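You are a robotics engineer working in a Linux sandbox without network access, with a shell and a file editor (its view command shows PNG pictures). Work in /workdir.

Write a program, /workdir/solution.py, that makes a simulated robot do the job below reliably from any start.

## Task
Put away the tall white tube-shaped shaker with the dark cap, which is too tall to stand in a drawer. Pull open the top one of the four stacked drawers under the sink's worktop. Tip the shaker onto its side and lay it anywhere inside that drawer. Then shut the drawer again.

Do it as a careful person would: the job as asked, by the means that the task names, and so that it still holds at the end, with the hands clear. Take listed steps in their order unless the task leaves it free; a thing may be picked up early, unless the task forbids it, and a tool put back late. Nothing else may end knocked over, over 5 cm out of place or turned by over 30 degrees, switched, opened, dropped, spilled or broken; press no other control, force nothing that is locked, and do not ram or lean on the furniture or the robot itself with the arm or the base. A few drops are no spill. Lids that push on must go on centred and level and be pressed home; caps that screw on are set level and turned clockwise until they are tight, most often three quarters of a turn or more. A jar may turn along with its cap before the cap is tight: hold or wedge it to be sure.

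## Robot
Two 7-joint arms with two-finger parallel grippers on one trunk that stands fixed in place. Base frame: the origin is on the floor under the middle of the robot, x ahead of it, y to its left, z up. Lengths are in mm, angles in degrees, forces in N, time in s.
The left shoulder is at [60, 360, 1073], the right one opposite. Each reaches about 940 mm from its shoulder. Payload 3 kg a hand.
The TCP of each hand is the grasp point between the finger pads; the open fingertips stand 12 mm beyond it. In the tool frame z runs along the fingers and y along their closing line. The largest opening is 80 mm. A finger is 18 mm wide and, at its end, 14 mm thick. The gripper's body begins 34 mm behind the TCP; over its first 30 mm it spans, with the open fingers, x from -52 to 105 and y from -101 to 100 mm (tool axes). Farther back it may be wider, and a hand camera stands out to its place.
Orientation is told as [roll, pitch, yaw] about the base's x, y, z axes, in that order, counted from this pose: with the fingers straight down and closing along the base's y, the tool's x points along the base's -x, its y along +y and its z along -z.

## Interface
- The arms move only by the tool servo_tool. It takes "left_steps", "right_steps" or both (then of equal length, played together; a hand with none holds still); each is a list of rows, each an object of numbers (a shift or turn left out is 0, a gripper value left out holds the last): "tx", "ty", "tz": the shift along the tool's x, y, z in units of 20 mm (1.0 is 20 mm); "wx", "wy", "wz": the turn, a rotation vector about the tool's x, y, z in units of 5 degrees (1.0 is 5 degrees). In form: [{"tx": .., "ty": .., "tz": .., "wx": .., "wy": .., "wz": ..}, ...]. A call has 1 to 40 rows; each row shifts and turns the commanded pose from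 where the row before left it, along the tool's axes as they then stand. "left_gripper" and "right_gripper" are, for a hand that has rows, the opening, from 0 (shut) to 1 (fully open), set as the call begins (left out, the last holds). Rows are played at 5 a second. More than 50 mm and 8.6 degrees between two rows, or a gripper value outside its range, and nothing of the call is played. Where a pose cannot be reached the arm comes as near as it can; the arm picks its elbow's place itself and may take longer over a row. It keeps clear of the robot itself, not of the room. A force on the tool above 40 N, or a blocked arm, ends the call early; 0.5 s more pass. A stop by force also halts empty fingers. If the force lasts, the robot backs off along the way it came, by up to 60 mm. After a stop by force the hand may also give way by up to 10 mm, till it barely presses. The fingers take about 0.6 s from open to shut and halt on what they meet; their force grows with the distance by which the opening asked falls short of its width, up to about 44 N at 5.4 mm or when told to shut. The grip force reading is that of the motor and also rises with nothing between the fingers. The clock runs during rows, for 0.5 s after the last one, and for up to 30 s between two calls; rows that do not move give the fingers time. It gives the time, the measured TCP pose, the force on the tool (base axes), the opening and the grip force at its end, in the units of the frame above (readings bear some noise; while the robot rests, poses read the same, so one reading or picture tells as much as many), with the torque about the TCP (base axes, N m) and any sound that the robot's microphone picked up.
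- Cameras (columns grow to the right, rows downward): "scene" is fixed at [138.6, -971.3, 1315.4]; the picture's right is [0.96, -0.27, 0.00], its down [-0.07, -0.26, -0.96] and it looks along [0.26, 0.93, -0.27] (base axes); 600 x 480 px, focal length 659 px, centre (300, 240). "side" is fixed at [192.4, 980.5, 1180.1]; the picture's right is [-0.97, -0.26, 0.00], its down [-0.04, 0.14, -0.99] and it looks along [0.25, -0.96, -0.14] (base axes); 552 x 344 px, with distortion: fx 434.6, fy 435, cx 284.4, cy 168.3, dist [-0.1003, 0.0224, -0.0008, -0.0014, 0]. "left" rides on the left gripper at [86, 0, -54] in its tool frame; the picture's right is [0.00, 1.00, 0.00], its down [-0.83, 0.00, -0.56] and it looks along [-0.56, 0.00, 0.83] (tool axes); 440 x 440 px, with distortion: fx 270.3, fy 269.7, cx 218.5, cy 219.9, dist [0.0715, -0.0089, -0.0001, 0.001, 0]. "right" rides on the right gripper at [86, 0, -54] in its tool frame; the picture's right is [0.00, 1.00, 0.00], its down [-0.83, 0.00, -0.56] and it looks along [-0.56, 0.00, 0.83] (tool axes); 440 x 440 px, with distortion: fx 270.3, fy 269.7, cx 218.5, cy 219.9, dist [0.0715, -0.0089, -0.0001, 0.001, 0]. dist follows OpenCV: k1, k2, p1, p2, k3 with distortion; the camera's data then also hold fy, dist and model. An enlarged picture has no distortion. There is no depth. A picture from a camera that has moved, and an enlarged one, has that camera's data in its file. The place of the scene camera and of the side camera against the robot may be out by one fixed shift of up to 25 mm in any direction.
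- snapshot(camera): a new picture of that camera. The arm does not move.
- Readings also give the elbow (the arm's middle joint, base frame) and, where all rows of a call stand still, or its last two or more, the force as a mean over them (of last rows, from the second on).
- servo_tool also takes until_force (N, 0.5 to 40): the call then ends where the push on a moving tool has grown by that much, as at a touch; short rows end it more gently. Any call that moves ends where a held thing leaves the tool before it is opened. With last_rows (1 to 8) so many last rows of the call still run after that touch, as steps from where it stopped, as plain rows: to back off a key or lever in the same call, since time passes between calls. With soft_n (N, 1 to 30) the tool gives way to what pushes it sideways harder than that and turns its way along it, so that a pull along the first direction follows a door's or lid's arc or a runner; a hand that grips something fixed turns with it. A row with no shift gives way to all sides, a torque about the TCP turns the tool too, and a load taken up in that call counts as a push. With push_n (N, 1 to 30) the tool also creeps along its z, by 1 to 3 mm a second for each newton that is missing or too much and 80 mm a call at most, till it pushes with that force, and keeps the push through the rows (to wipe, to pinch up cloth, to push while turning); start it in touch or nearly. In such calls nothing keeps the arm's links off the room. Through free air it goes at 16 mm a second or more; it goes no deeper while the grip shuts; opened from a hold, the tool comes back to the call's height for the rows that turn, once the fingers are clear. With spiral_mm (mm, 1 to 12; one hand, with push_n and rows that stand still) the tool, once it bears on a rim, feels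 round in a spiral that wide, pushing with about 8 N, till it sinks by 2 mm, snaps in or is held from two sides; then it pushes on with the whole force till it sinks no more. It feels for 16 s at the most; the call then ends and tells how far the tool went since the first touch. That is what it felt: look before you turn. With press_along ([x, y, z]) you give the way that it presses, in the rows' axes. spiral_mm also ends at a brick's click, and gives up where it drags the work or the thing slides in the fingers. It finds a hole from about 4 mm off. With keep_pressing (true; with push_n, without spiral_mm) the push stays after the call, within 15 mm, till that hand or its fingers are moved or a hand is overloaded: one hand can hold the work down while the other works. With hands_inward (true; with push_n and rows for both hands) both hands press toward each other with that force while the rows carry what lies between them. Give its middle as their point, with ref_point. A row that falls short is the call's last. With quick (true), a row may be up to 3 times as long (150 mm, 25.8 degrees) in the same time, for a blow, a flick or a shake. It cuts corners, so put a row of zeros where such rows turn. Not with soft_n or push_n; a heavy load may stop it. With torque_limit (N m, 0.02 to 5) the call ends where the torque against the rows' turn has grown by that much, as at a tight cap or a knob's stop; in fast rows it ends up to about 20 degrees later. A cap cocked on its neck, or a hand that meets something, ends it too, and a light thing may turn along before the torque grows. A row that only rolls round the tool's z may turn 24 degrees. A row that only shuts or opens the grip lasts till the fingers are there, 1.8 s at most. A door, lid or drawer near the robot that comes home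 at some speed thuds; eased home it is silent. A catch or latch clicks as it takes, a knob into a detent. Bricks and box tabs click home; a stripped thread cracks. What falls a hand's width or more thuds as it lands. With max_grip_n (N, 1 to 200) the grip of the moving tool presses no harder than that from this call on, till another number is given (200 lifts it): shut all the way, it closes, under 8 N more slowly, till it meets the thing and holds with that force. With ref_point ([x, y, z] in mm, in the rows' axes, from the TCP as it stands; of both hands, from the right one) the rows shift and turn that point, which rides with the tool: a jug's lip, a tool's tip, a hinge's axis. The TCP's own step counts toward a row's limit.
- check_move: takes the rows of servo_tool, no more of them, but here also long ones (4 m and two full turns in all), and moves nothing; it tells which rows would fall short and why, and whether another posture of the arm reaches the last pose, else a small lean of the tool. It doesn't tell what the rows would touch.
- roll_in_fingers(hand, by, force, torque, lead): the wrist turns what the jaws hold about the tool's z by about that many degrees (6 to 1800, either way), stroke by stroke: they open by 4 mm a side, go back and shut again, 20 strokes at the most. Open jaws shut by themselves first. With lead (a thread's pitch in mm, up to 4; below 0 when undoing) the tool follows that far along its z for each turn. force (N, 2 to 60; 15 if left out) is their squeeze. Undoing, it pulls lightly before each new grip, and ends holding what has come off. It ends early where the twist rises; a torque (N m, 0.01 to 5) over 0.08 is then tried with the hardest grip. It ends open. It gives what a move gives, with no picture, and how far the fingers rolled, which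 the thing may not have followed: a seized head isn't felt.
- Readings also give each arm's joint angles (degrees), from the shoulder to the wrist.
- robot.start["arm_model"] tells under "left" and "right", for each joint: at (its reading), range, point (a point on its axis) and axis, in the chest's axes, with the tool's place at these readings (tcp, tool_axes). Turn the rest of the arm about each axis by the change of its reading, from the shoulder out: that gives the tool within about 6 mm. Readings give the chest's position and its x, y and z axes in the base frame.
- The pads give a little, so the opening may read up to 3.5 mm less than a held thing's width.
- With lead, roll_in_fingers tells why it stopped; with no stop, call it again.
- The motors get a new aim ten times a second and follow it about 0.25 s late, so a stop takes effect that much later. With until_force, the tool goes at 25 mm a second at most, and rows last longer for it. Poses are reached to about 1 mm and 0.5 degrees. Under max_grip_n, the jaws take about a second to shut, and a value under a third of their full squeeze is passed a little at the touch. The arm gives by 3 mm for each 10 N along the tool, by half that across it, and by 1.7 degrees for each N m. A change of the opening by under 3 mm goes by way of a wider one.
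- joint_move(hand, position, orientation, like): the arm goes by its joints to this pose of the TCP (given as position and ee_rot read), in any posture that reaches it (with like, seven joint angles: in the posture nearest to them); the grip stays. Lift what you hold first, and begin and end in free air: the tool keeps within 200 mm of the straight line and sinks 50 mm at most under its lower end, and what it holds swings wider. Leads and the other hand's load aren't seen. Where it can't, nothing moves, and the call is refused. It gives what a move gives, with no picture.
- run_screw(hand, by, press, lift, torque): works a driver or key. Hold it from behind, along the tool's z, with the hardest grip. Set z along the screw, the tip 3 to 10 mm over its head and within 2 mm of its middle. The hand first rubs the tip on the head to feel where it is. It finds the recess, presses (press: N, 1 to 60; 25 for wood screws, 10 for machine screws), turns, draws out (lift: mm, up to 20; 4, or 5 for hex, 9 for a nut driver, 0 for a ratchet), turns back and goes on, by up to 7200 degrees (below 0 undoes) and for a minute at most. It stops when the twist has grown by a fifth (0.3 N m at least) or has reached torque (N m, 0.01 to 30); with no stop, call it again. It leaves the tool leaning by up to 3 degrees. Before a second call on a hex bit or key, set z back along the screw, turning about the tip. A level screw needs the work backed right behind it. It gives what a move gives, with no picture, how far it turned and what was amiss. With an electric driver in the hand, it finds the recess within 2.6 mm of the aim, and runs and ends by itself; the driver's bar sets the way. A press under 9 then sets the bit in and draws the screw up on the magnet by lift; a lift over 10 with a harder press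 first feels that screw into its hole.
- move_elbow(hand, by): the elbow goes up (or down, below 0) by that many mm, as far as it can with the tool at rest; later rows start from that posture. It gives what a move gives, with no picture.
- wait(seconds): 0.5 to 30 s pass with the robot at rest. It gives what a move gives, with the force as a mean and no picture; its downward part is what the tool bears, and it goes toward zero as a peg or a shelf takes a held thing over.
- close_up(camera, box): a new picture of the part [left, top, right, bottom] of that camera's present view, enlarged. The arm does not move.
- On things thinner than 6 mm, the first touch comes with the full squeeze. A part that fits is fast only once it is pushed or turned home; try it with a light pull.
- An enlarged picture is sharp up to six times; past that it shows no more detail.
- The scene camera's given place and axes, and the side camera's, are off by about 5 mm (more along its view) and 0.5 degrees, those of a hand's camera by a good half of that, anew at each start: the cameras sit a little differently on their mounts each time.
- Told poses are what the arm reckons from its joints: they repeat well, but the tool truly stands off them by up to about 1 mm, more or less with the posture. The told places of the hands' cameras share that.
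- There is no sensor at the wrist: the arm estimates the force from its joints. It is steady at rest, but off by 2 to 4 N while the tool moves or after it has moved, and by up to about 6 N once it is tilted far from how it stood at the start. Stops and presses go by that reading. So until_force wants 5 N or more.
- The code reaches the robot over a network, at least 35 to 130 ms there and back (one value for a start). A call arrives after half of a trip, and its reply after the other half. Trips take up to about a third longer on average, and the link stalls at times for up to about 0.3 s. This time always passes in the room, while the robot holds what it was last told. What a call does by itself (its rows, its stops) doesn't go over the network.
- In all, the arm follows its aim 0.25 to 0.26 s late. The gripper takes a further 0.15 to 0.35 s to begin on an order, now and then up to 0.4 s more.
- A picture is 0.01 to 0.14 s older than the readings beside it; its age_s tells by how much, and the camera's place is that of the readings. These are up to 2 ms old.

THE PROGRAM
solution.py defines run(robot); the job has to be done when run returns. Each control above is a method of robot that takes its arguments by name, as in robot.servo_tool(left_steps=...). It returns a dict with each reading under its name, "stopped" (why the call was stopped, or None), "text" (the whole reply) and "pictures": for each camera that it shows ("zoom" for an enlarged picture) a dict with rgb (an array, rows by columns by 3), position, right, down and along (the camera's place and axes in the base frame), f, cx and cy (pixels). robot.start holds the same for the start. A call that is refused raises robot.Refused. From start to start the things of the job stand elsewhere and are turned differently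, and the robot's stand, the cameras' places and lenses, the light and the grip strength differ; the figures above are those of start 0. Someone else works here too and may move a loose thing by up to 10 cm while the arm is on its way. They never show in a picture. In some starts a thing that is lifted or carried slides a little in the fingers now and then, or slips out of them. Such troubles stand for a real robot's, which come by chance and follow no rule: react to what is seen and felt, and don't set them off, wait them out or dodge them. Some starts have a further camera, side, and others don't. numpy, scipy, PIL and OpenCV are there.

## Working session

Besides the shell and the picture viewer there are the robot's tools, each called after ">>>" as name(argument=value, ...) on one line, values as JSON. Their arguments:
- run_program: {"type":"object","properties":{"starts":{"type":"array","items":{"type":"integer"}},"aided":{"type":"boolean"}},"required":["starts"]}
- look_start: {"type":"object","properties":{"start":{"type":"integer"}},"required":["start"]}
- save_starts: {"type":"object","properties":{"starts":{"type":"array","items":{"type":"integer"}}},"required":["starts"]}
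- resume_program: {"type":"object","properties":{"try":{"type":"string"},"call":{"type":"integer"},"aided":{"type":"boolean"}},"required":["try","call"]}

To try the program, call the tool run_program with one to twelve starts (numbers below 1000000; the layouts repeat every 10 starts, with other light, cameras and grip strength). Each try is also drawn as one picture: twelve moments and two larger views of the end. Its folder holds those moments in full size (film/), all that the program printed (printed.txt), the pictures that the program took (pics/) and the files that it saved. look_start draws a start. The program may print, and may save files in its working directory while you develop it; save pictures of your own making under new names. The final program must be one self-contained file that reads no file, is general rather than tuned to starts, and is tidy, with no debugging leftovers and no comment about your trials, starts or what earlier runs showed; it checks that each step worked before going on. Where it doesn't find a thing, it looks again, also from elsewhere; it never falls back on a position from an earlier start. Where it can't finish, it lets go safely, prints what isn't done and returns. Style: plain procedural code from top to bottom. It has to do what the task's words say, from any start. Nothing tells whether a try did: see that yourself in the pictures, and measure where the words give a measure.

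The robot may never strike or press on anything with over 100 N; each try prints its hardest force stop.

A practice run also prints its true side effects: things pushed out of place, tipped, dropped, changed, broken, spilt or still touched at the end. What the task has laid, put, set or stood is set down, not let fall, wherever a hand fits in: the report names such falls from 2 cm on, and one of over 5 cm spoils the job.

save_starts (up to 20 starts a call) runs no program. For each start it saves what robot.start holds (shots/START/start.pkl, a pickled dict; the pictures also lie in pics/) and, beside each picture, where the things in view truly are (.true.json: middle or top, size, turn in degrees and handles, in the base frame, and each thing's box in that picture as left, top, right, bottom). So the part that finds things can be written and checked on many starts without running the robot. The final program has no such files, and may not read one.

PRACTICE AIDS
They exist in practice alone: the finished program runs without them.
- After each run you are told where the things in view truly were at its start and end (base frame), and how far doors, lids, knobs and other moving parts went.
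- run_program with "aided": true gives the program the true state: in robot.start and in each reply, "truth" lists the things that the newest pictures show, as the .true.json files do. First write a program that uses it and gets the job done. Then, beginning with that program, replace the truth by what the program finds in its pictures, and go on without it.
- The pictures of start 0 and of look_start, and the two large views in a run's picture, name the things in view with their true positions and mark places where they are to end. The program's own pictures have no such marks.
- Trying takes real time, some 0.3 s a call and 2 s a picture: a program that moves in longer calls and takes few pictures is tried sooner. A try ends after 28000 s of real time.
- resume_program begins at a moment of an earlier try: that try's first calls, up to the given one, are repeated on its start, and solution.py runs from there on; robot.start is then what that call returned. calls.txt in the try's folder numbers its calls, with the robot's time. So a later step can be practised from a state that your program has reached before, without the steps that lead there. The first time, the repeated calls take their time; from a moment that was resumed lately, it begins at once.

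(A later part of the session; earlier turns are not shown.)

```bash
cd /workdir && cat build.sh && wc -l src/* && cat src/a_head.py src/b_plan.py
```

```text
#!/bin/bash
# build.sh [final]
cd /workdir
if [ "$1" = final ]; then cat src/a_head.py src/b_plan.py src/c_see.py src/d_task.py | grep -v '# DEBUG' > solution.py
else cat src/a_head.py src/b_plan.py src/c_see.py src/d_task.py src/e_log.py > solution.py; fi
python3 -m py_compile solution.py && wc solution.py; python3 -m pyflakes solution.py 2>/dev/null
  318 src/a_head.py
  212 src/b_plan.py
   21 src/c_fake.py
  324 src/c_see.py
   50 src/c_truth.py
  299 src/d_task.py
   45 src/e_log.py
   39 src/f_inject.py
 1308 total
"""Put the tall shaker away in the top drawer of the sink unit.

Lengths are in mm and angles in degrees. The unit's frame has its origin on
the floor under the top drawer's knob, with u pointing into the unit, v to its
left and z up. A pose is a pair (position, rotation matrix) in the base frame.
The shaker's place is a pair (middle of its foot, direction to its cap).
"""
import warnings

import cv2
import numpy as np
from scipy.spatial.transform import Rotation

warnings.filterwarnings("ignore", "Gimbal lock")

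TRIES = 6
HANDS = ("left", "right")
UP = np.array([0.0, 0.0, 1.0])
TOOL_DOWN = np.diag([-1.0, 1.0, -1.0])

# The sink unit, in its own frame.
WORKTOP, WORKTOP_UNDERSIDE = 910.0, 870.0
FRONT_EDGE, BACK_EDGE, RIGHT_END, LEFT_END = -19.0, 600.0, -323.0, 1780.0
SINK_EDGE = 460.0
WORKTOP_SPANS = (0.0, BACK_EDGE - 30), (RIGHT_END + 20, SINK_EDGE)
KNOB_HEIGHT, KNOB_WIDTH = 796.0, 35.0
FACE, FACE_BACK, FACE_HALF_WIDTH, FACE_TOP = 22.0, 42.0, 299.0, 866.0
BOX_FRONT, BOX_BACK, BOX_HALF_WIDTH = 54.0, 540.0, 256.0
BOX_FLOOR, BOX_RIM = 760.0, 838.0
WIDE_OPEN, KNOB_STANDOFF = 300.0, 55.0

# The shaker and the jar that stands near it.
RADIUS, LENGTH, GRIP_HEIGHT = 27.0, 176.0, 88.0
JAR_RADIUS, JAR_HEIGHT = 30.0, 89.0

# How things look: zones of (colour, weights of the outline's parts, from, to, radius).
SHAKER_ZONES = (("yellow", (0.3, 0.2, 0.3, 0.2, 0), 85, 109, 27), ("dark", (0.3, 0.25, 0, 0.25, 0.2), 149, 172, 26.5))
JAR_ZONES = (("orange", (0.25, 0.25, 0.25, 0.25, 0), 2, 70, 30), ("dark", (0.3, 0.25, 0, 0.25, 0.2), 77, 90, 26))
KNOB_ZONES = (("brass", (0.3, 0.1, 0, 0.1, 0.5), -3, 3, 15.7),)
SHADE_BOUNDS = (85, 109, 122, 149, 172)  # heights on the shaker at which its shade changes

# The robot.
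LEAST_ROOM, LIFT = 1.0, 30.0
STAND_FRONT, STAND_HALF_WIDTH, STAND_TOP = 160.0, 490.0, 740.0
CAMERA_PLACE = np.array([86.0, 0.0, -54.0])
CAMERA_AXES = np.array([[0, 1, 0], [-0.827, 0, -0.562], [-0.562, 0, 0.827]]).T
PAD_OUTLINE = ((10, 1.5, 9.3), (10, -8.4, 9.3), (10, -8.4, -6.3), (-8, -7.5, -6.3))

# Places for the left hand's camera (mirrored for the right), each with a spot of the unit to face.
VIEWPOINTS = (((330, 400, 1330), (200, 80, 950)), ((450, 290, 1380), (250, 280, 930)),
              ((260, 290, 1400), (-60, 0, 850)), ((470, 430, 1290), (250, -120, 930)))


class Trouble(Exception):
    """A step did not work; the message says what was seen or felt."""


# ---------------------------------------------------------------- geometry

def unit(vector):
    vector = np.asarray(vector, float)
    return vector / np.maximum(np.linalg.norm(vector, axis=-1, keepdims=True), 1e-9)


def turn(axis, degrees):
    """Rotation matrices about an axis, one for each angle."""
    return Rotation.from_rotvec(np.radians(degrees)[..., None] * unit(axis)).as_matrix()


def combinations(*options):
    """Every combination of the options, as one flat array for each."""
    return [each.ravel().astype(float) for each in np.meshgrid(*options, indexing="ij")]


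def grid(*options):
    """Every combination of the options, one to a row."""
    return np.column_stack(combinations(*options))


def triples(x, y, z):
    return np.stack(np.broadcast_arrays(x, y, z), -1).astype(float)


def from_unit(job, u, v, z):
    return triples(u, v, z) @ turn(UP, job["heading"]).T + job["origin"]


def to_unit(job, points):
    return (points - job["origin"]) @ turn(UP, job["heading"])


def inward(job):
    return turn(UP, job["heading"])[:, 0]


def tool_pose(job, hand):
    reading = job["reading"]
    angles = Rotation.from_euler("xyz", reading[hand + "_ee_rot"], degrees=True)
    return np.array(reading[hand + "_position"], float), angles.as_matrix() @ TOOL_DOWN


def joints(job, hand):
    return np.array(job["reading"][hand + "_joint angles"], float)


def finger_gap(job, hand):
    return job["reading"][hand + "_finger_gap"]


def other(hand):
    return HANDS[hand == "left"]


def middle_of(shaker):
    return shaker[0] + shaker[1] * LENGTH / 2


def displacement(before, after):
    """How far either end of the shaker has gone between two places."""
    return max(np.linalg.norm(after[0] - before[0] + along * (after[1] - before[1])) for along in (0, LENGTH))


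# -------------------------------------------------------------- kinematics

def read_arm(start, hand):
    """The arm's joints, and balls that cover its links, as at the start."""
    model = start["arm_model"][hand]
    chest = np.array(start["chest position"])
    point, axis = np.array(model["point"]) + chest, unit(model["axis"])
    tool = Rotation.from_matrix(np.array(model["tool_axes"]).T).as_matrix()
    low, high = np.array(model["range"]).T + [[3], [-3]]
    low[3], high[3], high[5] = 34, 145, 150  # the elbow neither straight nor folded, and the wrist not folded
    shoulder, elbow, wrist = point[1], point[3], point[4]
    knuckle = point[6] + tool[:, 2] * ((wrist - point[6]) @ tool[:, 2])
    upper = unit(point[2] - shoulder)
    fore = axis[4] * np.sign(axis[4] @ (wrist - elbow))
    balls = [(1, shoulder + side * axis[1], 60) for side in (-72, 72)]
    balls += [(1, shoulder + along * upper, 64) for along in (70, 140, 210, 275)]
    balls += [(2, elbow + side * axis[3], 64) for side in (-54, 54)]
    balls += [(3, wrist - back * fore, 64) for back in (330, 270, 215)]
    balls += [(4, wrist - back * fore + side * axis[5], radius)
              for back, side, radius in ((160, 50, 52), (105, 80, 44), (55, 88, 46), (0, 75, 62))]
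    balls += [(5, wrist, 60), (5, (wrist + knuckle) / 2, 54)]
    balls += [(5, knuckle + along * tool[:, 2], 50) for along in (-38, 0, 38)]
    link, centre, radius = map(np.array, zip(*balls))
    return {"at": np.array(model["at"]), "low": low, "high": high, "point": point,
            "axis": axis, "tcp": np.array(model["tcp"]) + chest, "tool": tool,
            "ball link": link, "ball centre": centre, "ball radius": radius}


def link_motions(arm, postures):
    """How each link is turned and shifted from the start, for many postures."""
    angles = np.radians(postures - arm["at"])[:, :, None, None]
    turned, shift = np.eye(3)[None], np.zeros((1, 3))
    turns, shifts = [], []
    for index, (axis, point) in enumerate(zip(arm["axis"], arm["point"])):
        cross, angle = np.cross(np.eye(3), axis), angles[:, index]
        after = turned @ (np.eye(3) + np.sin(angle) * cross + (1 - np.cos(angle)) * (cross @ cross))
        turned, shift = after, shift + (turned - after) @ point
        turns.append(turned)
        shifts.append(shift)
    return np.stack(turns, 1), np.stack(shifts, 1)


def forward(arm, postures):
    turns, shifts = link_motions(arm, postures)
    return turns[:, 6] @ arm["tcp"] + shifts[:, 6], turns[:, 6] @ arm["tool"]


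def solve(arm, position, rotation, postures, rounds):
    """Bring postures to tool poses by least joint motion, as the servo does.

    Gives the postures and by how much each misses its pose.
    """
    for remaining in range(rounds, -1, -1):
        turns, shifts = link_motions(arm, postures)
        tcp = turns[:, 6] @ arm["tcp"] + shifts[:, 6]
        twist = rotation @ (turns[:, 6] @ arm["tool"]).transpose(0, 2, 1)
        error = np.hstack([(position - tcp) / 300, Rotation.from_matrix(twist).as_rotvec()])
        if not remaining:
            return postures, 300 * np.linalg.norm(error, axis=1)
        axes = np.einsum("nkij,kj->nki", turns, arm["axis"])
        levers = tcp[:, None] - np.einsum("nkij,kj->nki", turns, arm["point"]) - shifts
        effect = np.concatenate([np.cross(axes, levers) / 300, axes], 2)
        damped = effect.transpose(0, 2, 1) @ effect + 5e-4 * np.eye(6)
        step = np.degrees(effect @ np.linalg.solve(damped, error[..., None]))[..., 0]
        step *= 30 / np.maximum(30, np.abs(step).max(1, keepdims=True))
        postures = np.clip(postures + step, arm["low"], arm["high"])


# --------------------------------------------------------------- clearance

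def hand_balls(gap=None):
    """Balls (x, y, z, radius) in the tool's frame that outline the gripper.

    Without a gap, the fingers are left out.
    """
    balls = [(x, y, z, 8) for x in (-12, 12) for y in np.linspace(-95, 95, 8) for z in (-45, -105)]
    balls += [(x, y, -75, 8) for x in (-12, 12) for y in (-95, 95)]
    balls += [(0, y, -75, 24) for y in (-75, -25, 25, 75)]
    balls += [(-48, y, z, 5) for y in (-12, 12) for z in (-52, -80)]
    balls += [(93, 0, -68, 20), (68, 0, -83, 9), (46, 0, -91, 9), (0, 0, -132, 47)]
    balls += [(0, y, -125, 20) for y in (-75, 75)]
    if gap is not None:
        balls += [(0, side * (gap / 2 + y), z, radius) for side in (-1, 1)
                  for y, z, radius in ((7, 2, 10), (13, -13, 10), (18, -28, 12))]
    return np.array(balls, float)


def across(axis):
    """Two directions at right angles to an axis and to each other."""
    first = unit(np.cross(axis, [0.31, 0.17, 0.05] + 2 * np.roll(axis, 1, -1) * [1, -1, 1]))
    return first, np.cross(axis, first)


def shaker_balls(foot, axis):
    """Balls (x, y, z, radius) that outline the shaker."""
    rim = turn(axis, np.arange(0, 360, 30)) @ across(axis)[0] * (RADIUS - 3)
    balls = [(*(foot + along * axis + point), 4) for along in (4, LENGTH - 4) for point in rim]
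    balls += [(*(foot + along * axis), RADIUS) for along in np.linspace(RADIUS, LENGTH - RADIUS, 7)]
    return np.array(balls)


def block(job, u, v, z):
    """An obstacle (middle, half sizes, heading, rounding) square to the unit."""
    spans = np.array([u, v, z], float)
    return from_unit(job, *spans.mean(1)), np.ptp(spans, axis=1) / 2, job["heading"], 0.0


def post(foot, height, radius):
    return np.array(foot) + UP * height / 2, UP * height / 2, 0.0, radius


def named_solids(job):
    """The room and the fixed parts of the robot."""
    out, whole = job["opening"], (RIGHT_END, LEFT_END)
    face, box = (-FACE_HALF_WIDTH, FACE_HALF_WIDTH), (-BOX_HALF_WIDTH, BOX_HALF_WIDTH)
    named = {
        "worktop": [block(job, (FRONT_EDGE, BACK_EDGE), whole, (WORKTOP_UNDERSIDE, WORKTOP))],
        "wall": [block(job, (BACK_EDGE - 30, 900), (-1500, 2500), (0, 2500))],
        "tap": [block(job, (290, BACK_EDGE), (640, LEFT_END), (WORKTOP, 1300))],
        "cabinet": [block(job, (FACE, BACK_EDGE), whole, (BOX_RIM + 10, WORKTOP_UNDERSIDE)),
                    block(job, (-10, BACK_EDGE), whole, (0, 675)),
                    block(job, (FACE, BACK_EDGE), (face[1], LEFT_END), (0, WORKTOP_UNDERSIDE))],
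        "drawer": [block(job, (FACE - out, FACE_BACK - out), face, (726, FACE_TOP)),
                   block(job, (FACE_BACK - out, BOX_FRONT - out), box, (740, BOX_RIM)),
                   block(job, (FACE - out, FACE), (box[1], box[1] + 14), (740, BOX_RIM)),
                   block(job, (FACE - out, FACE), (box[0] - 14, box[0]), (740, BOX_RIM))],
        "drawer floor": [block(job, (FACE - out, BACK_EDGE), box, (726, BOX_FLOOR))],
        "knob": [block(job, (-10 - out, FACE - out), (-18, 18), KNOB_HEIGHT + np.array([-18, 18]))],
        "robot": [(np.array([STAND_FRONT - 180, 0, STAND_TOP - 20]),
                   np.array([195, STAND_HALF_WIDTH + 15, 35]), 0.0, 0.0),
                  post((0, 0, 0), STAND_TOP, 110), post((-170, 0, STAND_TOP), 1000, 70)],
        "jar": [], "shaker": []}
    if job["jar"] is not None:
        named["jar"] = [post(job["jar"], JAR_HEIGHT + 3, JAR_RADIUS + 4)]
    if job["shaker"] is not None:
        axis = job["shaker"][1]
        level = np.array([LENGTH / 2 * np.hypot(*axis[:2]), 0, max(RADIUS, LENGTH / 2 * abs(axis[2]))])
        heading = np.degrees(np.arctan2(axis[1], axis[0]))
        named["shaker"] = [(middle_of(job["shaker"]), level, heading, RADIUS + 3)]
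    return named


def obstacles(job, without=()):
    return [solid for name, solids in named_solids(job).items() if name not in without for solid in solids]


def distance_to_solids(solids, centres, radii):
    """The least distance of each set of balls from upright, rounded boxes."""
    x, y, z = np.moveaxis(centres, -1, 0).astype(np.float32, order="C")
    least = np.full(x.shape, np.inf, np.float32)
    for middle, half, heading, rounding in solids:
        (mx, my, mz), (hx, hy, hz) = middle.tolist(), half.tolist()
        cos, sin = turn(UP, heading)[:2, 0].tolist()
        dx = np.maximum(np.abs((x - mx) * cos + (y - my) * sin) - hx, 0)
        dy = np.maximum(np.abs((y - my) * cos - (x - mx) * sin) - hy, 0)
        side, dz = np.sqrt(dx * dx + dy * dy) - rounding, np.abs(z - mz) - hz
        inside = np.minimum(np.maximum(side, dz), 0)
        least = np.minimum(least, np.sqrt(np.maximum(side, 0) ** 2 + np.maximum(dz, 0) ** 2) + inside)
    return (least - radii).min(-1)


def distance_between(centres, radii, other_centres, other_radii):
    """The least distance between two sets of balls, for each posture."""
    a, b = centres.astype(np.float32), other_centres.astype(np.float32)
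    squares = (a * a).sum(-1)[..., None] + (b * b).sum(-1)[..., None, :] - 2 * a @ b.swapaxes(-1, -2)
    return ((np.sqrt(np.abs(squares)) - other_radii.astype(np.float32)).min(-1) - radii).min(-1)


def place_balls(balls, position, rotation):
    return balls[:, :3] @ rotation.swapaxes(-1, -2) + position[..., None, :]


def arm_balls(arm, postures, carried):
    """Centres and radii of the balls of the links and of what rides on the tool."""
    turns, shifts = link_motions(arm, postures)
    link = arm["ball link"]
    links = np.einsum("nkij,kj->nki", turns[:, link], arm["ball centre"]) + shifts[:, link]
    tool = place_balls(carried, turns[:, 6] @ arm["tcp"] + shifts[:, 6], turns[:, 6] @ arm["tool"])
    return np.concatenate([links, tool], 1), np.concatenate([arm["ball radius"], carried[:, 3]])


def clearance(job, hand, postures, carried, without=()):
    """How far the arm stays from the room and from the robot in each posture."""
    arm, idle = job["arms"][hand], job["arms"][other(hand)]
    centres, radii = arm_balls(arm, postures.reshape(-1, 7), carried)
    link = np.concatenate([arm["ball link"], np.full(len(carried), 6)])
    moving, hand_end = link >= 2, link >= 5
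    bases = [post(each["point"][1] - UP * 333, 300, 95) for each in (arm, idle)]
    least = distance_to_solids(obstacles(job, without) + bases, centres[:, moving], radii[moving])
    idle_hand = np.array([(0, y, -60, 75) for y in (-55, 55)] + [(85, 0, -70, 35)], float)
    idle_centres, idle_radii = arm_balls(idle, joints(job, other(hand))[None], idle_hand)
    least = np.minimum(least, distance_between(centres, radii, idle_centres[0], idle_radii + 25))
    for near, far, spare in ((link <= 1, hand_end, 15), (link == 3, link == 6, 5)):
        own = distance_between(centres[:, far], radii[far], centres[:, near], radii[near] + spare)
        least = np.minimum(least, own)
    return least.reshape(postures.shape[:-1])


# ---------------------------------------------------------------- planning

def strain(arm, paths):
    """A cost for joints that come near their limits or swing fast along a path."""
    room = np.minimum(paths - arm["low"], arm["high"] - paths).min(1)
    swing = np.abs(np.diff(paths, axis=1)).max((1, 2), initial=0)
    return (np.maximum(14 - room, 0) ** 2).sum(1) / 6 + 3 * np.maximum(swing - 12, 0)


def make_plans(job, hand, places, rotation, carried, bias, without=(), openings=None):
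    """Plans for a hand to pass, in straight lines, along any of some rows of places.

    Row n is places[n], taken with the tool turned as rotation[n], and is liked
    the less, the greater bias[n] is. The drawer stands at openings[k] when the
    tool is at place k. A plan is (cost, hand, n, the posture at the first place).
    """
    arm = job["arms"][hand]
    stages = [{**job, "opening": opening} for opening in openings or [job["opening"]] * places.shape[1]]
    usable = (np.linalg.norm(places - 207 * rotation[:, None, :, 2] - arm["point"][1], axis=2) < 805).all(1)
    for stop, stage in enumerate(stages):
        balls = place_balls(carried, places[usable, stop], rotation[usable])
        usable[usable] = distance_to_solids(obstacles(stage, without), balls, carried[:, 3]) > LEAST_ROOM
    if not usable.any():
        return []
    which = np.resize(job["random"].permutation(np.flatnonzero(usable)), min(2400, 40 * usable.sum()))
    spread = job["random"].normal(size=(len(which), 7)) * [40, 30, 45, 20, 70, 25, 70]
    spread *= job["random"].uniform(0, 1.3, (len(which), 1))
    paths = np.clip(joints(job, hand) + spread, arm["low"], arm["high"])[:, None]
    room = np.full(len(which), np.inf)
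    for stop, stage in enumerate(stages):
        postures, miss = solve(arm, places[which, stop], rotation[which], paths[:, -1], 4 if stop else 24)
        paths = np.concatenate([paths, postures[:, None]], 1)
        room[miss >= 1] = 0
        if (miss < 1).any():
            room[miss < 1] = np.minimum(room[miss < 1], clearance(stage, hand, postures[miss < 1], carried, without))
        which, paths, room = which[room > LEAST_ROOM], paths[room > LEAST_ROOM], room[room > LEAST_ROOM]
        if not len(which):
            return []
    paths = paths[:, 1:]
    way = np.abs(paths[:, 0] - joints(job, hand)) @ [1, 1, 1, 1, 0.7, 0.7, 0.4] / 14
    cost = bias[which] + way + strain(arm, paths) + np.maximum(22 - room, 0) ** 2 / 4
    return [(cost[n], hand, which[n], paths[n, 0]) for n in range(len(which))]


def least_cost(plans):
    return min((plan[0] for plan in plans), default=np.inf)


def drop_height(job, points):
    """How far something at these points would fall."""
    u, v, z = np.moveaxis(to_unit(job, points), -1, 0)
    on_worktop = (u > FRONT_EDGE) & (v > RIGHT_END + 40) & (v < SINK_EDGE - 20)
    on_drawer = (u > BOX_FRONT + 20 - job["opening"]) & (np.abs(v) < BOX_HALF_WIDTH - 30)
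    return z - np.where(on_worktop, WORKTOP, np.where(on_drawer, BOX_FLOOR + 60, 500))


def fill_in(corners, count):
    """Evenly spaced points on each leg of paths that are given by their corners."""
    share = np.linspace(0, 1, count + 1)[1:, None]
    legs = corners[:, :-1, None] + share * np.diff(corners, axis=1)[:, :, None]
    return legs.reshape(len(corners), -1, corners.shape[-1])


def find_route(job, hand, goal, carried, load=None):
    """The corners of a clear path of the joints to a posture, or None.

    The path is to gain room as it leaves its ends; less of that is asked the
    longer the search goes on. With a load, a point in the tool's frame, it
    keeps that point low over the worktop and the open drawer.
    """
    arm, ends = job["arms"][hand], np.array([joints(job, hand), goal])
    room_at_ends = clearance(job, hand, ends, carried) - 3
    least = min(8, room_at_ends.min())

    def wanted(paths):
        return np.minimum((room_at_ends + np.abs(paths[:, :, None] - ends).max(-1)).min(-1), 30)

    best, spreads = np.linspace(*ends, 5), (0, 12, 25, 12, 6, 45, 25, 10, 5, 70, 40, 20, 10, 5, 10, 5)
    for attempt, spread in enumerate(spreads):
        corners = np.repeat(best[None], 70 if spread else 1, 0)
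        noise = job["random"].normal(size=(len(corners) - 1, 4, 7))
        corners[1:, 1:4] += spread * (0.5 * noise[:, :1] + 0.4 * noise[:, 1:])
        corners[:, 1:4] = np.clip(corners[:, 1:4], arm["low"], arm["high"])
        paths = fill_in(corners, 10)
        room = clearance(job, hand, paths, carried)
        cost = np.linalg.norm(np.diff(corners, axis=1), axis=2).sum(1) / 10
        cost += np.maximum(wanted(paths) + 3 - room, 0).sum(1) / 2 + np.maximum(least + 3 - room, 0).sum(1) * 2
        if load is not None:
            position, rotation = forward(arm, paths.reshape(-1, 7))
            cost += drop_height(job, position + rotation @ load).reshape(room.shape).mean(1) / 3
        best = corners[cost.argmin()]
        path, share = fill_in(best[None], 50), 1 - attempt / len(spreads)
        clear = (clearance(job, hand, path, carried) > least + share * (wanted(path) - least)).all()
        if clear and (load is None or attempt >= 4):
            return best if attempt else ends
    return None


# ------------------------------------------------------------------ motion

def order(job, control, **arguments):
    """Give the robot an order and keep its readings; tells why it stopped, if it did."""
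    job["reading"] = getattr(job["robot"], control)(**arguments)
    log_order(job, control, arguments)  # DEBUG
    return job["reading"]["stopped"]


def straight_rows(pose, targets, step):
    """Servo rows that lead from a pose through the targets in straight lines."""
    rows = []
    for target in targets:
        shift, twist = target[0] - pose[0], Rotation.from_matrix(pose[1].T @ target[1]).as_rotvec()
        count = int(max(np.linalg.norm(shift) / step, np.degrees(np.linalg.norm(twist)) / 4)) + 1
        for row in range(count):
            rotation = pose[1] @ Rotation.from_rotvec(twist * row / count).as_matrix()
            values = np.concatenate([shift @ rotation / 20, np.degrees(twist) / 5]) / count
            rows.append(dict(zip(("tx", "ty", "tz", "wx", "wy", "wz"), values.tolist())))
        pose = target
    return rows


def glide(job, hand, targets, step=16, **options):
    """Move the tool through poses in straight lines; tells why it stopped, if it did."""
    rows = straight_rows(tool_pose(job, hand), targets, step)
    for first in range(0, len(rows), 40):
        stopped = order(job, "servo_tool", **{hand + "_steps": rows[first:first + 40]}, **options)
        if stopped:
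            return stopped
    return None


def shift_tool(job, hand, shift, **options):
    position, rotation = tool_pose(job, hand)
    return glide(job, hand, [(position + shift, rotation)], **options)


def set_fingers(job, hand, gap, **options):
    rows = {hand + "_steps": [{"tz": 0.0}] * 7, hand + "_gripper": gap / 80}
    return order(job, "servo_tool", **rows, **options)


def is_gripping(job, hand, width):
    return abs(finger_gap(job, hand) - width) < 8 and job["reading"][hand + "_gripper_force"] > 8


def grip(job, hand, width, **options):
    """Shut the fingers on something of this width; a jolt halts them, so they may need telling again."""
    for _ in range(4):
        if not set_fingers(job, hand, 0, **options) and is_gripping(job, hand, width):
            return
    raise Trouble(f"the fingers shut to {finger_gap(job, hand):.0f} mm, not on something {width:.0f} mm wide")


def let_go(job, hand, gap=80, back=70):
    """Open the fingers and draw the hand straight back, as far as there is room."""
    set_fingers(job, hand, gap)
    position, rotation = tool_pose(job, hand)
    places = position - np.linspace(0, back, 8)[:, None] * rotation[:, 2]
    postures, miss = solve(job["arms"][hand], places, rotation, np.tile(joints(job, hand), (8, 1)), 8)
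    room = clearance(job, hand, postures, hand_balls(), ["shaker"])
    free = np.minimum.accumulate((miss < 3) & (room > min(room[0], 0) - 8))
    glide(job, hand, [(place, rotation) for place in places[free][-1:]])


def follow_route(job, hand, corners, carried):
    """Go along a path of the joints in legs that are short where it is tight; False if one is refused."""
    for begin, end in zip(corners, corners[1:]):
        leg = np.clip(clearance(job, hand, np.linspace(begin, end, 30), carried).min(), 12, 35)
        postures = np.linspace(begin, end, int(np.abs(end - begin).max() / leg) + 2)[1:]
        for posture, position, rotation in zip(postures, *forward(job["arms"][hand], postures)):
            angles = Rotation.from_matrix(rotation @ TOOL_DOWN).as_euler("xyz", degrees=True)
            try:
                stopped = order(job, "joint_move", hand=hand, position=position.tolist(),
                                orientation=angles.tolist(), like=posture.tolist())
            except job["robot"].Refused:
                log('REFUSED', joints(job, hand), posture)  # DEBUG
                return False
            if stopped:
                raise Trouble(f"the {hand} arm stopped on its way: {stopped}")
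    return True


def start_best_plan(job, plans, carried, purpose, load=None):
    """Take an arm to the first place of the best plan that it can get to; gives the hand and the row."""
    for _ in range(8):
        if not plans:
            break
        _, hand, row, posture = min(plans, key=lambda plan: plan[0])
        corners = find_route(job, hand, posture, carried, load)
        log('plan', purpose, len(plans), _, hand, row, posture, corners is not None)  # DEBUG
        log_route(job, hand, corners, carried)  # DEBUG
        if corners is not None and follow_route(job, hand, corners, carried):
            return hand, row
        plans = [plan for plan in plans if plan[1] != hand or np.abs(plan[3] - posture).max() > 15]
    raise Trouble(f"no clear way was found to {purpose}")


def stand_back(job, hand, viewpoint=VIEWPOINTS[0]):
    """Take a hand up to its own side, from where its camera overlooks the work, unless it is there."""
    eyes = (viewpoint[0] + np.array([(0, 0, 0), (70, 60, 0), (70, -40, 90)])) * (1, 1 if hand == "left" else -1, 1)
    number, spin = combinations(range(len(eyes)), range(0, 360, 30))
    eye, carried = eyes[number.astype(int)], hand_balls(80)
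    ahead = unit(from_unit(job, *viewpoint[1]) - eye)
    right = unit(np.cross(ahead, UP))
    facing = np.stack([right, np.cross(ahead, right), ahead], -1) @ turn(UP, spin)
    rotation = facing @ turn([1, 0, 0], -6) @ CAMERA_AXES.T  # keeps the fingers out of the line of sight
    position, (here, turned) = eye - rotation @ CAMERA_PLACE, tool_pose(job, hand)
    if (np.linalg.norm(position - here, axis=1) + 100 * np.abs(rotation - turned).max((1, 2))).min() > 12:
        plans = make_plans(job, hand, position[:, None], rotation, carried, 4 * number)
        start_best_plan(job, plans, carried, "a viewpoint")
```

```bash
cd /workdir && cat src/c_see.py
```

```text
# ---------------------------------------------------------------- pictures

def free_depth(job, eye, rays):
    """How far rays of sight get before the robot, the worktop or the drawer stops them."""
    arms = [arm_balls(job["arms"][hand], joints(job, hand)[None], hand_balls(finger_gap(job, hand))) for hand in HANDS]
    offsets = np.vstack([centres[0] - eye for centres, _ in arms]).astype(np.float32)
    radii = np.hstack([radii for _, radii in arms])
    along, squares = rays @ offsets.T, (offsets ** 2).sum(1)
    hit = (squares - along ** 2 < (radii + 5) ** 2) & (along > 0) & (squares > (radii + 10) ** 2)
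    depth = np.where(hit, along - radii, 1e5).min(-1)
    if job["origin"] is not None:
        solids = named_solids(job)
        for middle, half, heading, _ in solids["worktop"] + solids["drawer"]:
            axes = turn(UP, heading)
            ends = ((middle - eye) @ axes + np.array([-half, half])[:, None, None]) / (rays @ axes + 1e-9)
            entry, leaving = ends.min(0).max(-1), ends.max(0).min(-1)
            depth = np.where((0 < entry) & (entry + 40 < leaving), np.minimum(depth, entry + 40), depth)
    return depth


def sample(image, pixels):
    return cv2.remap(image, np.ascontiguousarray(pixels, np.float32), None, cv2.INTER_LINEAR)


def contrast(view, lines, colour, reach):
    """How well each line (a row of points) has more of a colour to its left than to its right.

    The colour is read about that reach away from the line. The result runs from
    -1 to 1, and a part that the camera cannot see counts as 0.
    """
    offsets = (lines - view["eye"]).astype(np.float32)
    projected = offsets @ view["matrix"].T.astype(np.float32)
    ahead = np.maximum(projected[..., 2:], 1)
    pixels = np.where(ahead > 1, projected[..., :2] / ahead, -1e4)
    middle, course = (pixels[:, 1:] + pixels[:, :-1]) / 2, np.diff(pixels, axis=1)
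    aside = unit(course[..., ::-1] * [1, -1]) * np.maximum(reach * view["focal"] / ahead[:, 1:], 1.2)
    distance = np.linalg.norm(offsets[:, 1:] + offsets[:, :-1], axis=-1) / 2
    left, right = middle + aside, middle - aside
    seen = (sample(view["depth"], left) > distance) & (sample(view["depth"], right) > distance)
    return (np.tanh(sample(view[colour], left) - sample(view[colour], right)) * seen).mean(1)


def best_fit(score, guesses, steps, reach):
    """Improve on the best few guesses in ever smaller steps; gives the values and their score.

    score(rows of values, reach) rates guesses, and forgives errors as large as the reach.
    """
    marks = np.hstack([score(guesses[first:first + 3000], reach) for first in range(0, len(guesses), 3000)])
    moves = grid(*[np.linspace(-step, step, 7) for step in steps])
    results = []
    for _ in range(3):
        values = guesses[marks.argmax()]
        marks[(np.abs(guesses - values) <= 3 * np.array(steps)).all(1)] = -np.inf
        for scale in (1, 0.6, 0.4, 0.25, 0.15, 0.08):
            values = values + scale * moves[score(values + scale * moves, scale * reach).argmax()]
        results.append((values, score(values[None], reach / 3)[0]))
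    return max(results, key=lambda result: result[1])


def camera_shift(job, hand, view):
    """How far a hand's camera is off its given place, judged by where it has seen the open fingers' pads."""
    position, rotation = tool_pose(job, hand)
    pad = fill_in(np.array([PAD_OUTLINE]), 5)[0] - [0, finger_gap(job, hand) / 2, 0]
    measured = job["camera shifts"][hand]

    def score(shifts, reach):
        return sum(contrast(view, position + (line - shifts[:, None]) @ rotation.T, "dark", reach)
                   for line in (pad, pad[::-1] * [1, -1, 1])) / 2

    if finger_gap(job, hand) > 58:
        shift, mark = best_fit(score, grid(*[range(-8, 9)] * 3), (1, 1, 1), 1)
        log('pads', hand, shift, '%.2f' % mark)  # DEBUG
        if mark > 0.4:
            measured.append(shift)
    return rotation @ np.median(measured or [np.zeros(3)], 0)


def make_view(job, picture, camera):
    """A picture made ready for measuring: free of distortion and split into telling colours."""
    log_picture(job, picture, camera)  # DEBUG
    lens = np.array([[picture["f"], 0, picture["cx"]],
                     [0, picture.get("fy", picture["f"]), picture["cy"]], [0, 0, 1]])
    framed = np.dstack([picture["rgb"], np.ones(picture["rgb"].shape[:2])]).astype(np.float32)
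    framed = cv2.undistort(framed, lens, np.array(picture.get("dist", np.zeros(5)), float))
    red, green, blue, inside = np.moveaxis(cv2.GaussianBlur(framed, (0, 0), 0.7), -1, 0)
    light = (red + green + blue) / 3 + 12
    view = {"eye": np.array(picture["position"], float), "focal": picture["f"],
            "matrix": lens @ np.array([picture["right"], picture["down"], picture["along"]]),
            "depth": np.where(inside > 0.99, 1e5, 0).astype(np.float32),
            "blue": np.log(blue + 40) / 0.3, "dark": -np.log(light + 20) / 0.3, "orange": (red - blue) / light / 0.35,
            "yellow": np.maximum((np.minimum(green, 2.5 * green - 1.5 * red) - blue) / light, -0.04) / 0.1,
            "brass": (np.minimum(2 * green - red, red) - 0.7 * blue) / light / 0.15}
    if camera in HANDS:
        view["eye"] += camera_shift(job, camera, view)
    rows, columns = np.mgrid[1.5:light.shape[0]:4, 1.5:light.shape[1]:4]
    rays = unit(triples(columns, rows, 1) @ np.linalg.inv(view["matrix"]).T).astype(np.float32)
    depth = cv2.resize(free_depth(job, view["eye"], rays), light.shape[::-1], interpolation=cv2.INTER_NEAREST)
    view["depth"] = cv2.erode(np.minimum(view["depth"], depth.astype(np.float32)), np.ones((3, 3)))
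    return view


def look(job, camera):
    return make_view(job, job["robot"].snapshot(camera=camera)["pictures"][camera], camera)


def outline(eye, foot, axis, low, high, radius):
    """Lines round the part of a cylinder between two heights, as seen from the eye.

    Gives the near half of its lower rim, its right side, the near half of its
    upper rim, its left side, and the rim that bounds its upper end.
    """
    foot, axis = np.broadcast_arrays(foot, axis)
    foot, axis = foot[:, None], axis[:, None]
    height = ((eye - foot) * axis).sum(-1, keepdims=True)
    front = eye - foot - height * axis
    limit = np.arccos(radius / np.maximum(np.linalg.norm(front, axis=-1, keepdims=True), radius + 0.5))
    front = unit(front)
    right, share = np.cross(axis, front), np.linspace(-1, 1, 7)[:, None]
    end = np.where(height > high, np.pi + (np.pi - limit) * share, -limit * share)
    rise = (low + high + (high - low) * share[::2]) / 2
    return [foot + along * axis + radius * (np.cos(angle) * front + np.sin(angle) * right)
            for along, angle in ((low, 0.85 * limit * share), (rise, limit), (high, -0.85 * limit * share),
                                 (rise[::-1], -limit), (high, end))]


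def zone_score(view, foot, axis, zone, reach):
    """How well a coloured zone of a cylinder shows where it should."""
    colour, weights, *sizes = zone
    lines = outline(view["eye"], foot, axis, *sizes)
    return sum(weight * contrast(view, line, colour, reach) for weight, line in zip(weights, lines) if weight)


def thing_score(views, foot, axis, zones, reach):
    """How well all the zones of a thing show in the views; 1 is perfect in one view."""
    marks = np.array([[zone_score(view, foot, axis, zone, reach) for zone in zones] for view in views])
    return (marks.min(1) + marks.mean(1)).sum(0) / 2


def shading_score(view, feet, axes):
    """The share of a close view's light and dark that the shaker's parts account for, in each of these places."""
    pixels = grid(*[np.arange(5, size, 10) for size in view["dark"].shape[::-1]])
    pixels = pixels[sample(view["depth"], pixels[None])[0] > 70]
    shade = sample(cv2.blur(view["dark"], (5, 5)), pixels[None])[0]
    rays = unit(triples(*pixels.T, 1) @ np.linalg.inv(view["matrix"]).T).astype(np.float32)
    eyes, axes = (view["eye"] - feet).astype(np.float32), axes.astype(np.float32)
    height, climb = (eyes * axes).sum(1, keepdims=True), axes @ rays.T
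    slant, nearing = 1 - climb ** 2 + 1e-6, height * climb - eyes @ rays.T
    chord = nearing ** 2 - slant * ((eyes ** 2).sum(1, keepdims=True) - height ** 2 - (RADIUS - 0.5) ** 2)
    entry, leaving = (height + climb * (nearing + side * np.sqrt(np.abs(chord))) / slant for side in (-1, 1))
    hit = (chord > 0) & (nearing > 0) & (np.minimum(entry, leaving) < LENGTH) & (np.maximum(entry, leaving) > 0)
    kinds = len(SHADE_BOUNDS) + 2
    part = (hit * (np.digitize(entry, SHADE_BOUNDS) + 1) + kinds * np.arange(len(feet))[:, None]).ravel()
    sums = np.bincount(part, np.tile(unit(shade - shade.mean()), len(feet)), kinds * len(feet))
    return (sums ** 2 / (np.bincount(part, minlength=len(sums)) + 3)).reshape(-1, kinds).sum(1)


def edge_scores(views, rows, reach):
    """How well the worktop's front edge and its right end show, for rows of the unit's (x, y, heading).

    It tells against the right end if the front edge goes on beyond it.
    """
    axes, origin = turn(UP, rows[:, 2]), rows[:, None, :] * [1, 1, 0]
    edges = ((0, triples(FRONT_EDGE, np.linspace(680, RIGHT_END, 21), WORKTOP)),
             (1, triples(np.linspace(FRONT_EDGE, 480, 11), RIGHT_END, WORKTOP)),
             (0, triples(FRONT_EDGE, RIGHT_END - np.linspace(30, 330, 7), WORKTOP)))
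    marks = np.zeros((3, len(rows)))
    for number, (normal, edge) in enumerate(edges):
        edge = edge @ axes.swapaxes(1, 2) + origin
        for view in views:
            inside = ((view["eye"] - edge[:, 0]) * axes[:, :, normal]).sum(1)
            lower = edge - (inside < 0)[:, None, None] * (WORKTOP - WORKTOP_UNDERSIDE) * UP
            mark = contrast(view, lower, "blue", reach) - (inside < 0) * contrast(view, lower, "orange", reach) / 2
            steepness = np.cos(np.arctan2(inside, view["eye"][2] - WORKTOP))
            marks[number] += mark * steepness ** (1 if reach > 12 else 2)
    return np.array([marks[0], marks[1] - np.maximum(marks[2], 0) / 2])


def search(job, views, zones, upright, floor, u, v):
    """The best place, and its score, for a thing that stands or lies within spans of u and v."""
    def places(rows):
        spot = from_unit(job, rows[:, 0], rows[:, 1], floor)
        axis = np.tile(UP, (len(rows), 1)) if upright else turn(UP, rows[:, 2])[:, :, 0]
        return (spot if upright else spot + RADIUS * UP - 130 * axis), axis

    options = [np.arange(*u, 8), np.arange(*v, 8)] + ([] if upright else [range(0, 360, 20)])
    values, mark = best_fit(lambda rows, reach: thing_score(views, *places(rows), zones, reach),
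                            grid(*options), (7, 7, 12)[:len(options)], 7)
    foot, axis = places(values[None])
    log('search', zones[0][0], len(views), upright, floor, to_unit(job, foot[0]), 100 * axis[0], '%.2f' % mark)  # DEBUG
    return (foot[0], axis[0]), mark


# ---------------------------------------------------------- finding things

def fit_unit(job, views, guesses, steps, reach):
    """Place the unit by its worktop's edges; gives the score of the edge that shows less well."""
    def score(rows, within):
        marks = edge_scores(views, rows, within)
        return marks.sum(0) + 2 * marks.min(0)

    values, _ = best_fit(score, guesses, steps, reach)
    job["origin"], job["heading"] = values * [1, 1, 0], values[2]
    log('unit', len(views), values, 100 * edge_scores(views, values[None], reach / 3).ravel())  # DEBUG
    return edge_scores(views, values[None], reach / 3).min()


def find_unit(job):
    """Find the unit roughly with all cameras, then closely with those of the hands."""
    unplaced, pictures = {**job, "origin": None}, job["robot"].start["pictures"]
    fixed = [make_view(unplaced, pictures[camera], camera) for camera in pictures if camera not in HANDS]
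    views = [make_view(unplaced, pictures[hand], hand) for hand in HANDS]
    ahead, aside, heading = combinations(range(250, 1151, 40), range(-800, 801, 50), range(-90, 91, 5))
    anywhere = np.einsum("nij,nj->ni", turn(UP, heading), triples(ahead, aside, heading))
    for eye, _ in VIEWPOINTS:
        fit_unit(job, fixed + views, anywhere, (35, 35, 4), 35)
        for hand in HANDS:
            stand_back(job, hand, (eye, (100, RIGHT_END + 160, WORKTOP)))
        views += [look({**job, "origin": None}, hand) for hand in HANDS]
        nearby = grid(range(-90, 91, 10), range(-90, 91, 10), range(-5, 6)) + job["origin"] + job["heading"] * UP
        if fit_unit(job, views, nearby, (8, 8, 1), 10) > 0.85:
            return
    raise Trouble("the worktop's corner is not to be seen")


def find_jar(job, views):
    """Note where the jar stands, if the views show it."""
    (foot, _), mark = search(job, views, JAR_ZONES, True, WORKTOP, *WORKTOP_SPANS)
    if mark > 0.42:
        job["jar"] = foot


def find_shaker(job, views):
    """Where the shaker stands or lies, on the worktop or in the open drawer, or None."""
    floors = [(WORKTOP, *WORKTOP_SPANS)]
    if job["opening"] > 100:
        floors.append((BOX_FLOOR, (BOX_FRONT + 20 - job["opening"], 120), (20 - BOX_HALF_WIDTH, BOX_HALF_WIDTH - 20)))
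    best, best_mark = None, 0.55
    for upright in (True, False):
        for floor in floors:
            place, mark = search(job, views, SHAKER_ZONES, upright, *floor)
            if mark > best_mark:
                best, best_mark = place, mark
            if best_mark > 0.75:
                return best
    return best


def survey(job):
    """Find the shaker and the jar with both hands' cameras, from other viewpoints if need be."""
    shaker = None
    for viewpoint in VIEWPOINTS:
        for hand in HANDS:
            stand_back(job, hand, viewpoint)
        views = [look(job, hand) for hand in HANDS]
        find_jar(job, views)
        shaker = shaker or find_shaker(job, views)
        job["shaker"] = shaker or job["shaker"]
        if shaker and job["jar"] is not None:
            return
    if not shaker:
        raise Trouble("the shaker is nowhere to be seen")


def find_shaker_again(job, views):
    """Measure the shaker's place anew, round about where it was."""
    upright = job["shaker"][1][2] > 0.7
    u, v, z = to_unit(job, middle_of(job["shaker"]))
    floor = WORKTOP if z > WORKTOP else BOX_FLOOR
    place, mark = search(job, views, SHAKER_ZONES, upright, floor, (u - 140, u + 140), (v - 140, v + 140))
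    if mark < 0.42:
        raise Trouble("the shaker is not seen where it was")
    job["shaker"] = place


def find_held_shaker(job):
    """Measure anew how the shaker sits in the fingers; only gravity is likely to have changed that."""
    hand, (foot, axis) = job["hand"], job["held"]
    if not is_gripping(job, hand, 2 * RADIUS):
        raise Trouble("the shaker slipped out of the fingers")
    position, rotation = tool_pose(job, hand)
    views, weights = (look(job, hand), look(job, other(hand))), ((0.3, 0.7), (0.2, 0.2))
    before = np.array([-foot @ axis, foot @ np.cross(axis, [0, 1, 0]), 0])
    doubt = (0.001, 0.03, 0.03) if (rotation @ axis)[2] > 0.7 else (0.001, 0.005, 0.006)

    def places(rows):
        """A row is the grip's height on the shaker, how far its axis lies beyond the grip, and its turn."""
        axes = turn([0, 1, 0], rows[:, 2]) @ axis
        return rows[:, 1:2] * np.cross(axes, [0, 1, 0]) - rows[:, :1] * axes, axes

    def score(rows, reach):
        feet, axes = np.array(places(rows)) @ rotation.T
        edges = sum(weight * zone_score(view, position + feet, axes, zone, reach)
                    for view, pair in zip(views, weights) for zone, weight in zip(SHAKER_ZONES, pair))
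        unlikely = np.abs(rows - before) @ doubt + 0.03 * np.maximum(1 - rows[:, 1], 0)
        return edges + 1.5 * shading_score(views[0], position + feet, axes) - unlikely

    values, _ = best_fit(score, grid(range(50, 161, 4), range(-1, 18, 3), range(-48, 49, 4)), (3, 3, 3), 3)
    log('in hand', before, values, '%.2f' % _)  # DEBUG
    job["held"] = tuple(part[0] for part in places(values[None]))
    log_held(job)  # DEBUG


def find_knob(job, hand):
    """Where the knob is; if that is clearly not where it should be, the drawer's opening is put right."""
    views, expected = [], -job["opening"]
    position, rotation = tool_pose(job, hand)
    if to_unit(job, position + rotation @ CAMERA_PLACE)[0] > expected + FACE:  # the drawer's face hides it
        return from_unit(job, expected, 0, KNOB_HEIGHT)

    def score(rows, reach):
        doubt = np.minimum(np.linalg.norm(rows - [expected, 0], axis=1) / 100, 0.2)
        return thing_score(views, from_unit(job, *rows.T, KNOB_HEIGHT), -inward(job), KNOB_ZONES, reach) - doubt

    for camera, farthest, needed in ((hand, expected + 41, 0.3), (other(hand), 20, 0.2)):
        views.append(look(job, camera))
        (u, v), mark = best_fit(score, grid(np.arange(expected - 40, farthest, 4), range(-24, 25, 4)), (3, 3), 4)
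        log('knob seen', hand, expected, u, v, '%.2f' % mark)  # DEBUG
        if mark > needed:
            if abs(u - expected) > 9:
                job["opening"] = max(-u, 0.0)
            return from_unit(job, (u - job["opening"]) / 2, v / 2, KNOB_HEIGHT)
    raise Trouble("the drawer's knob is not to be seen")
```

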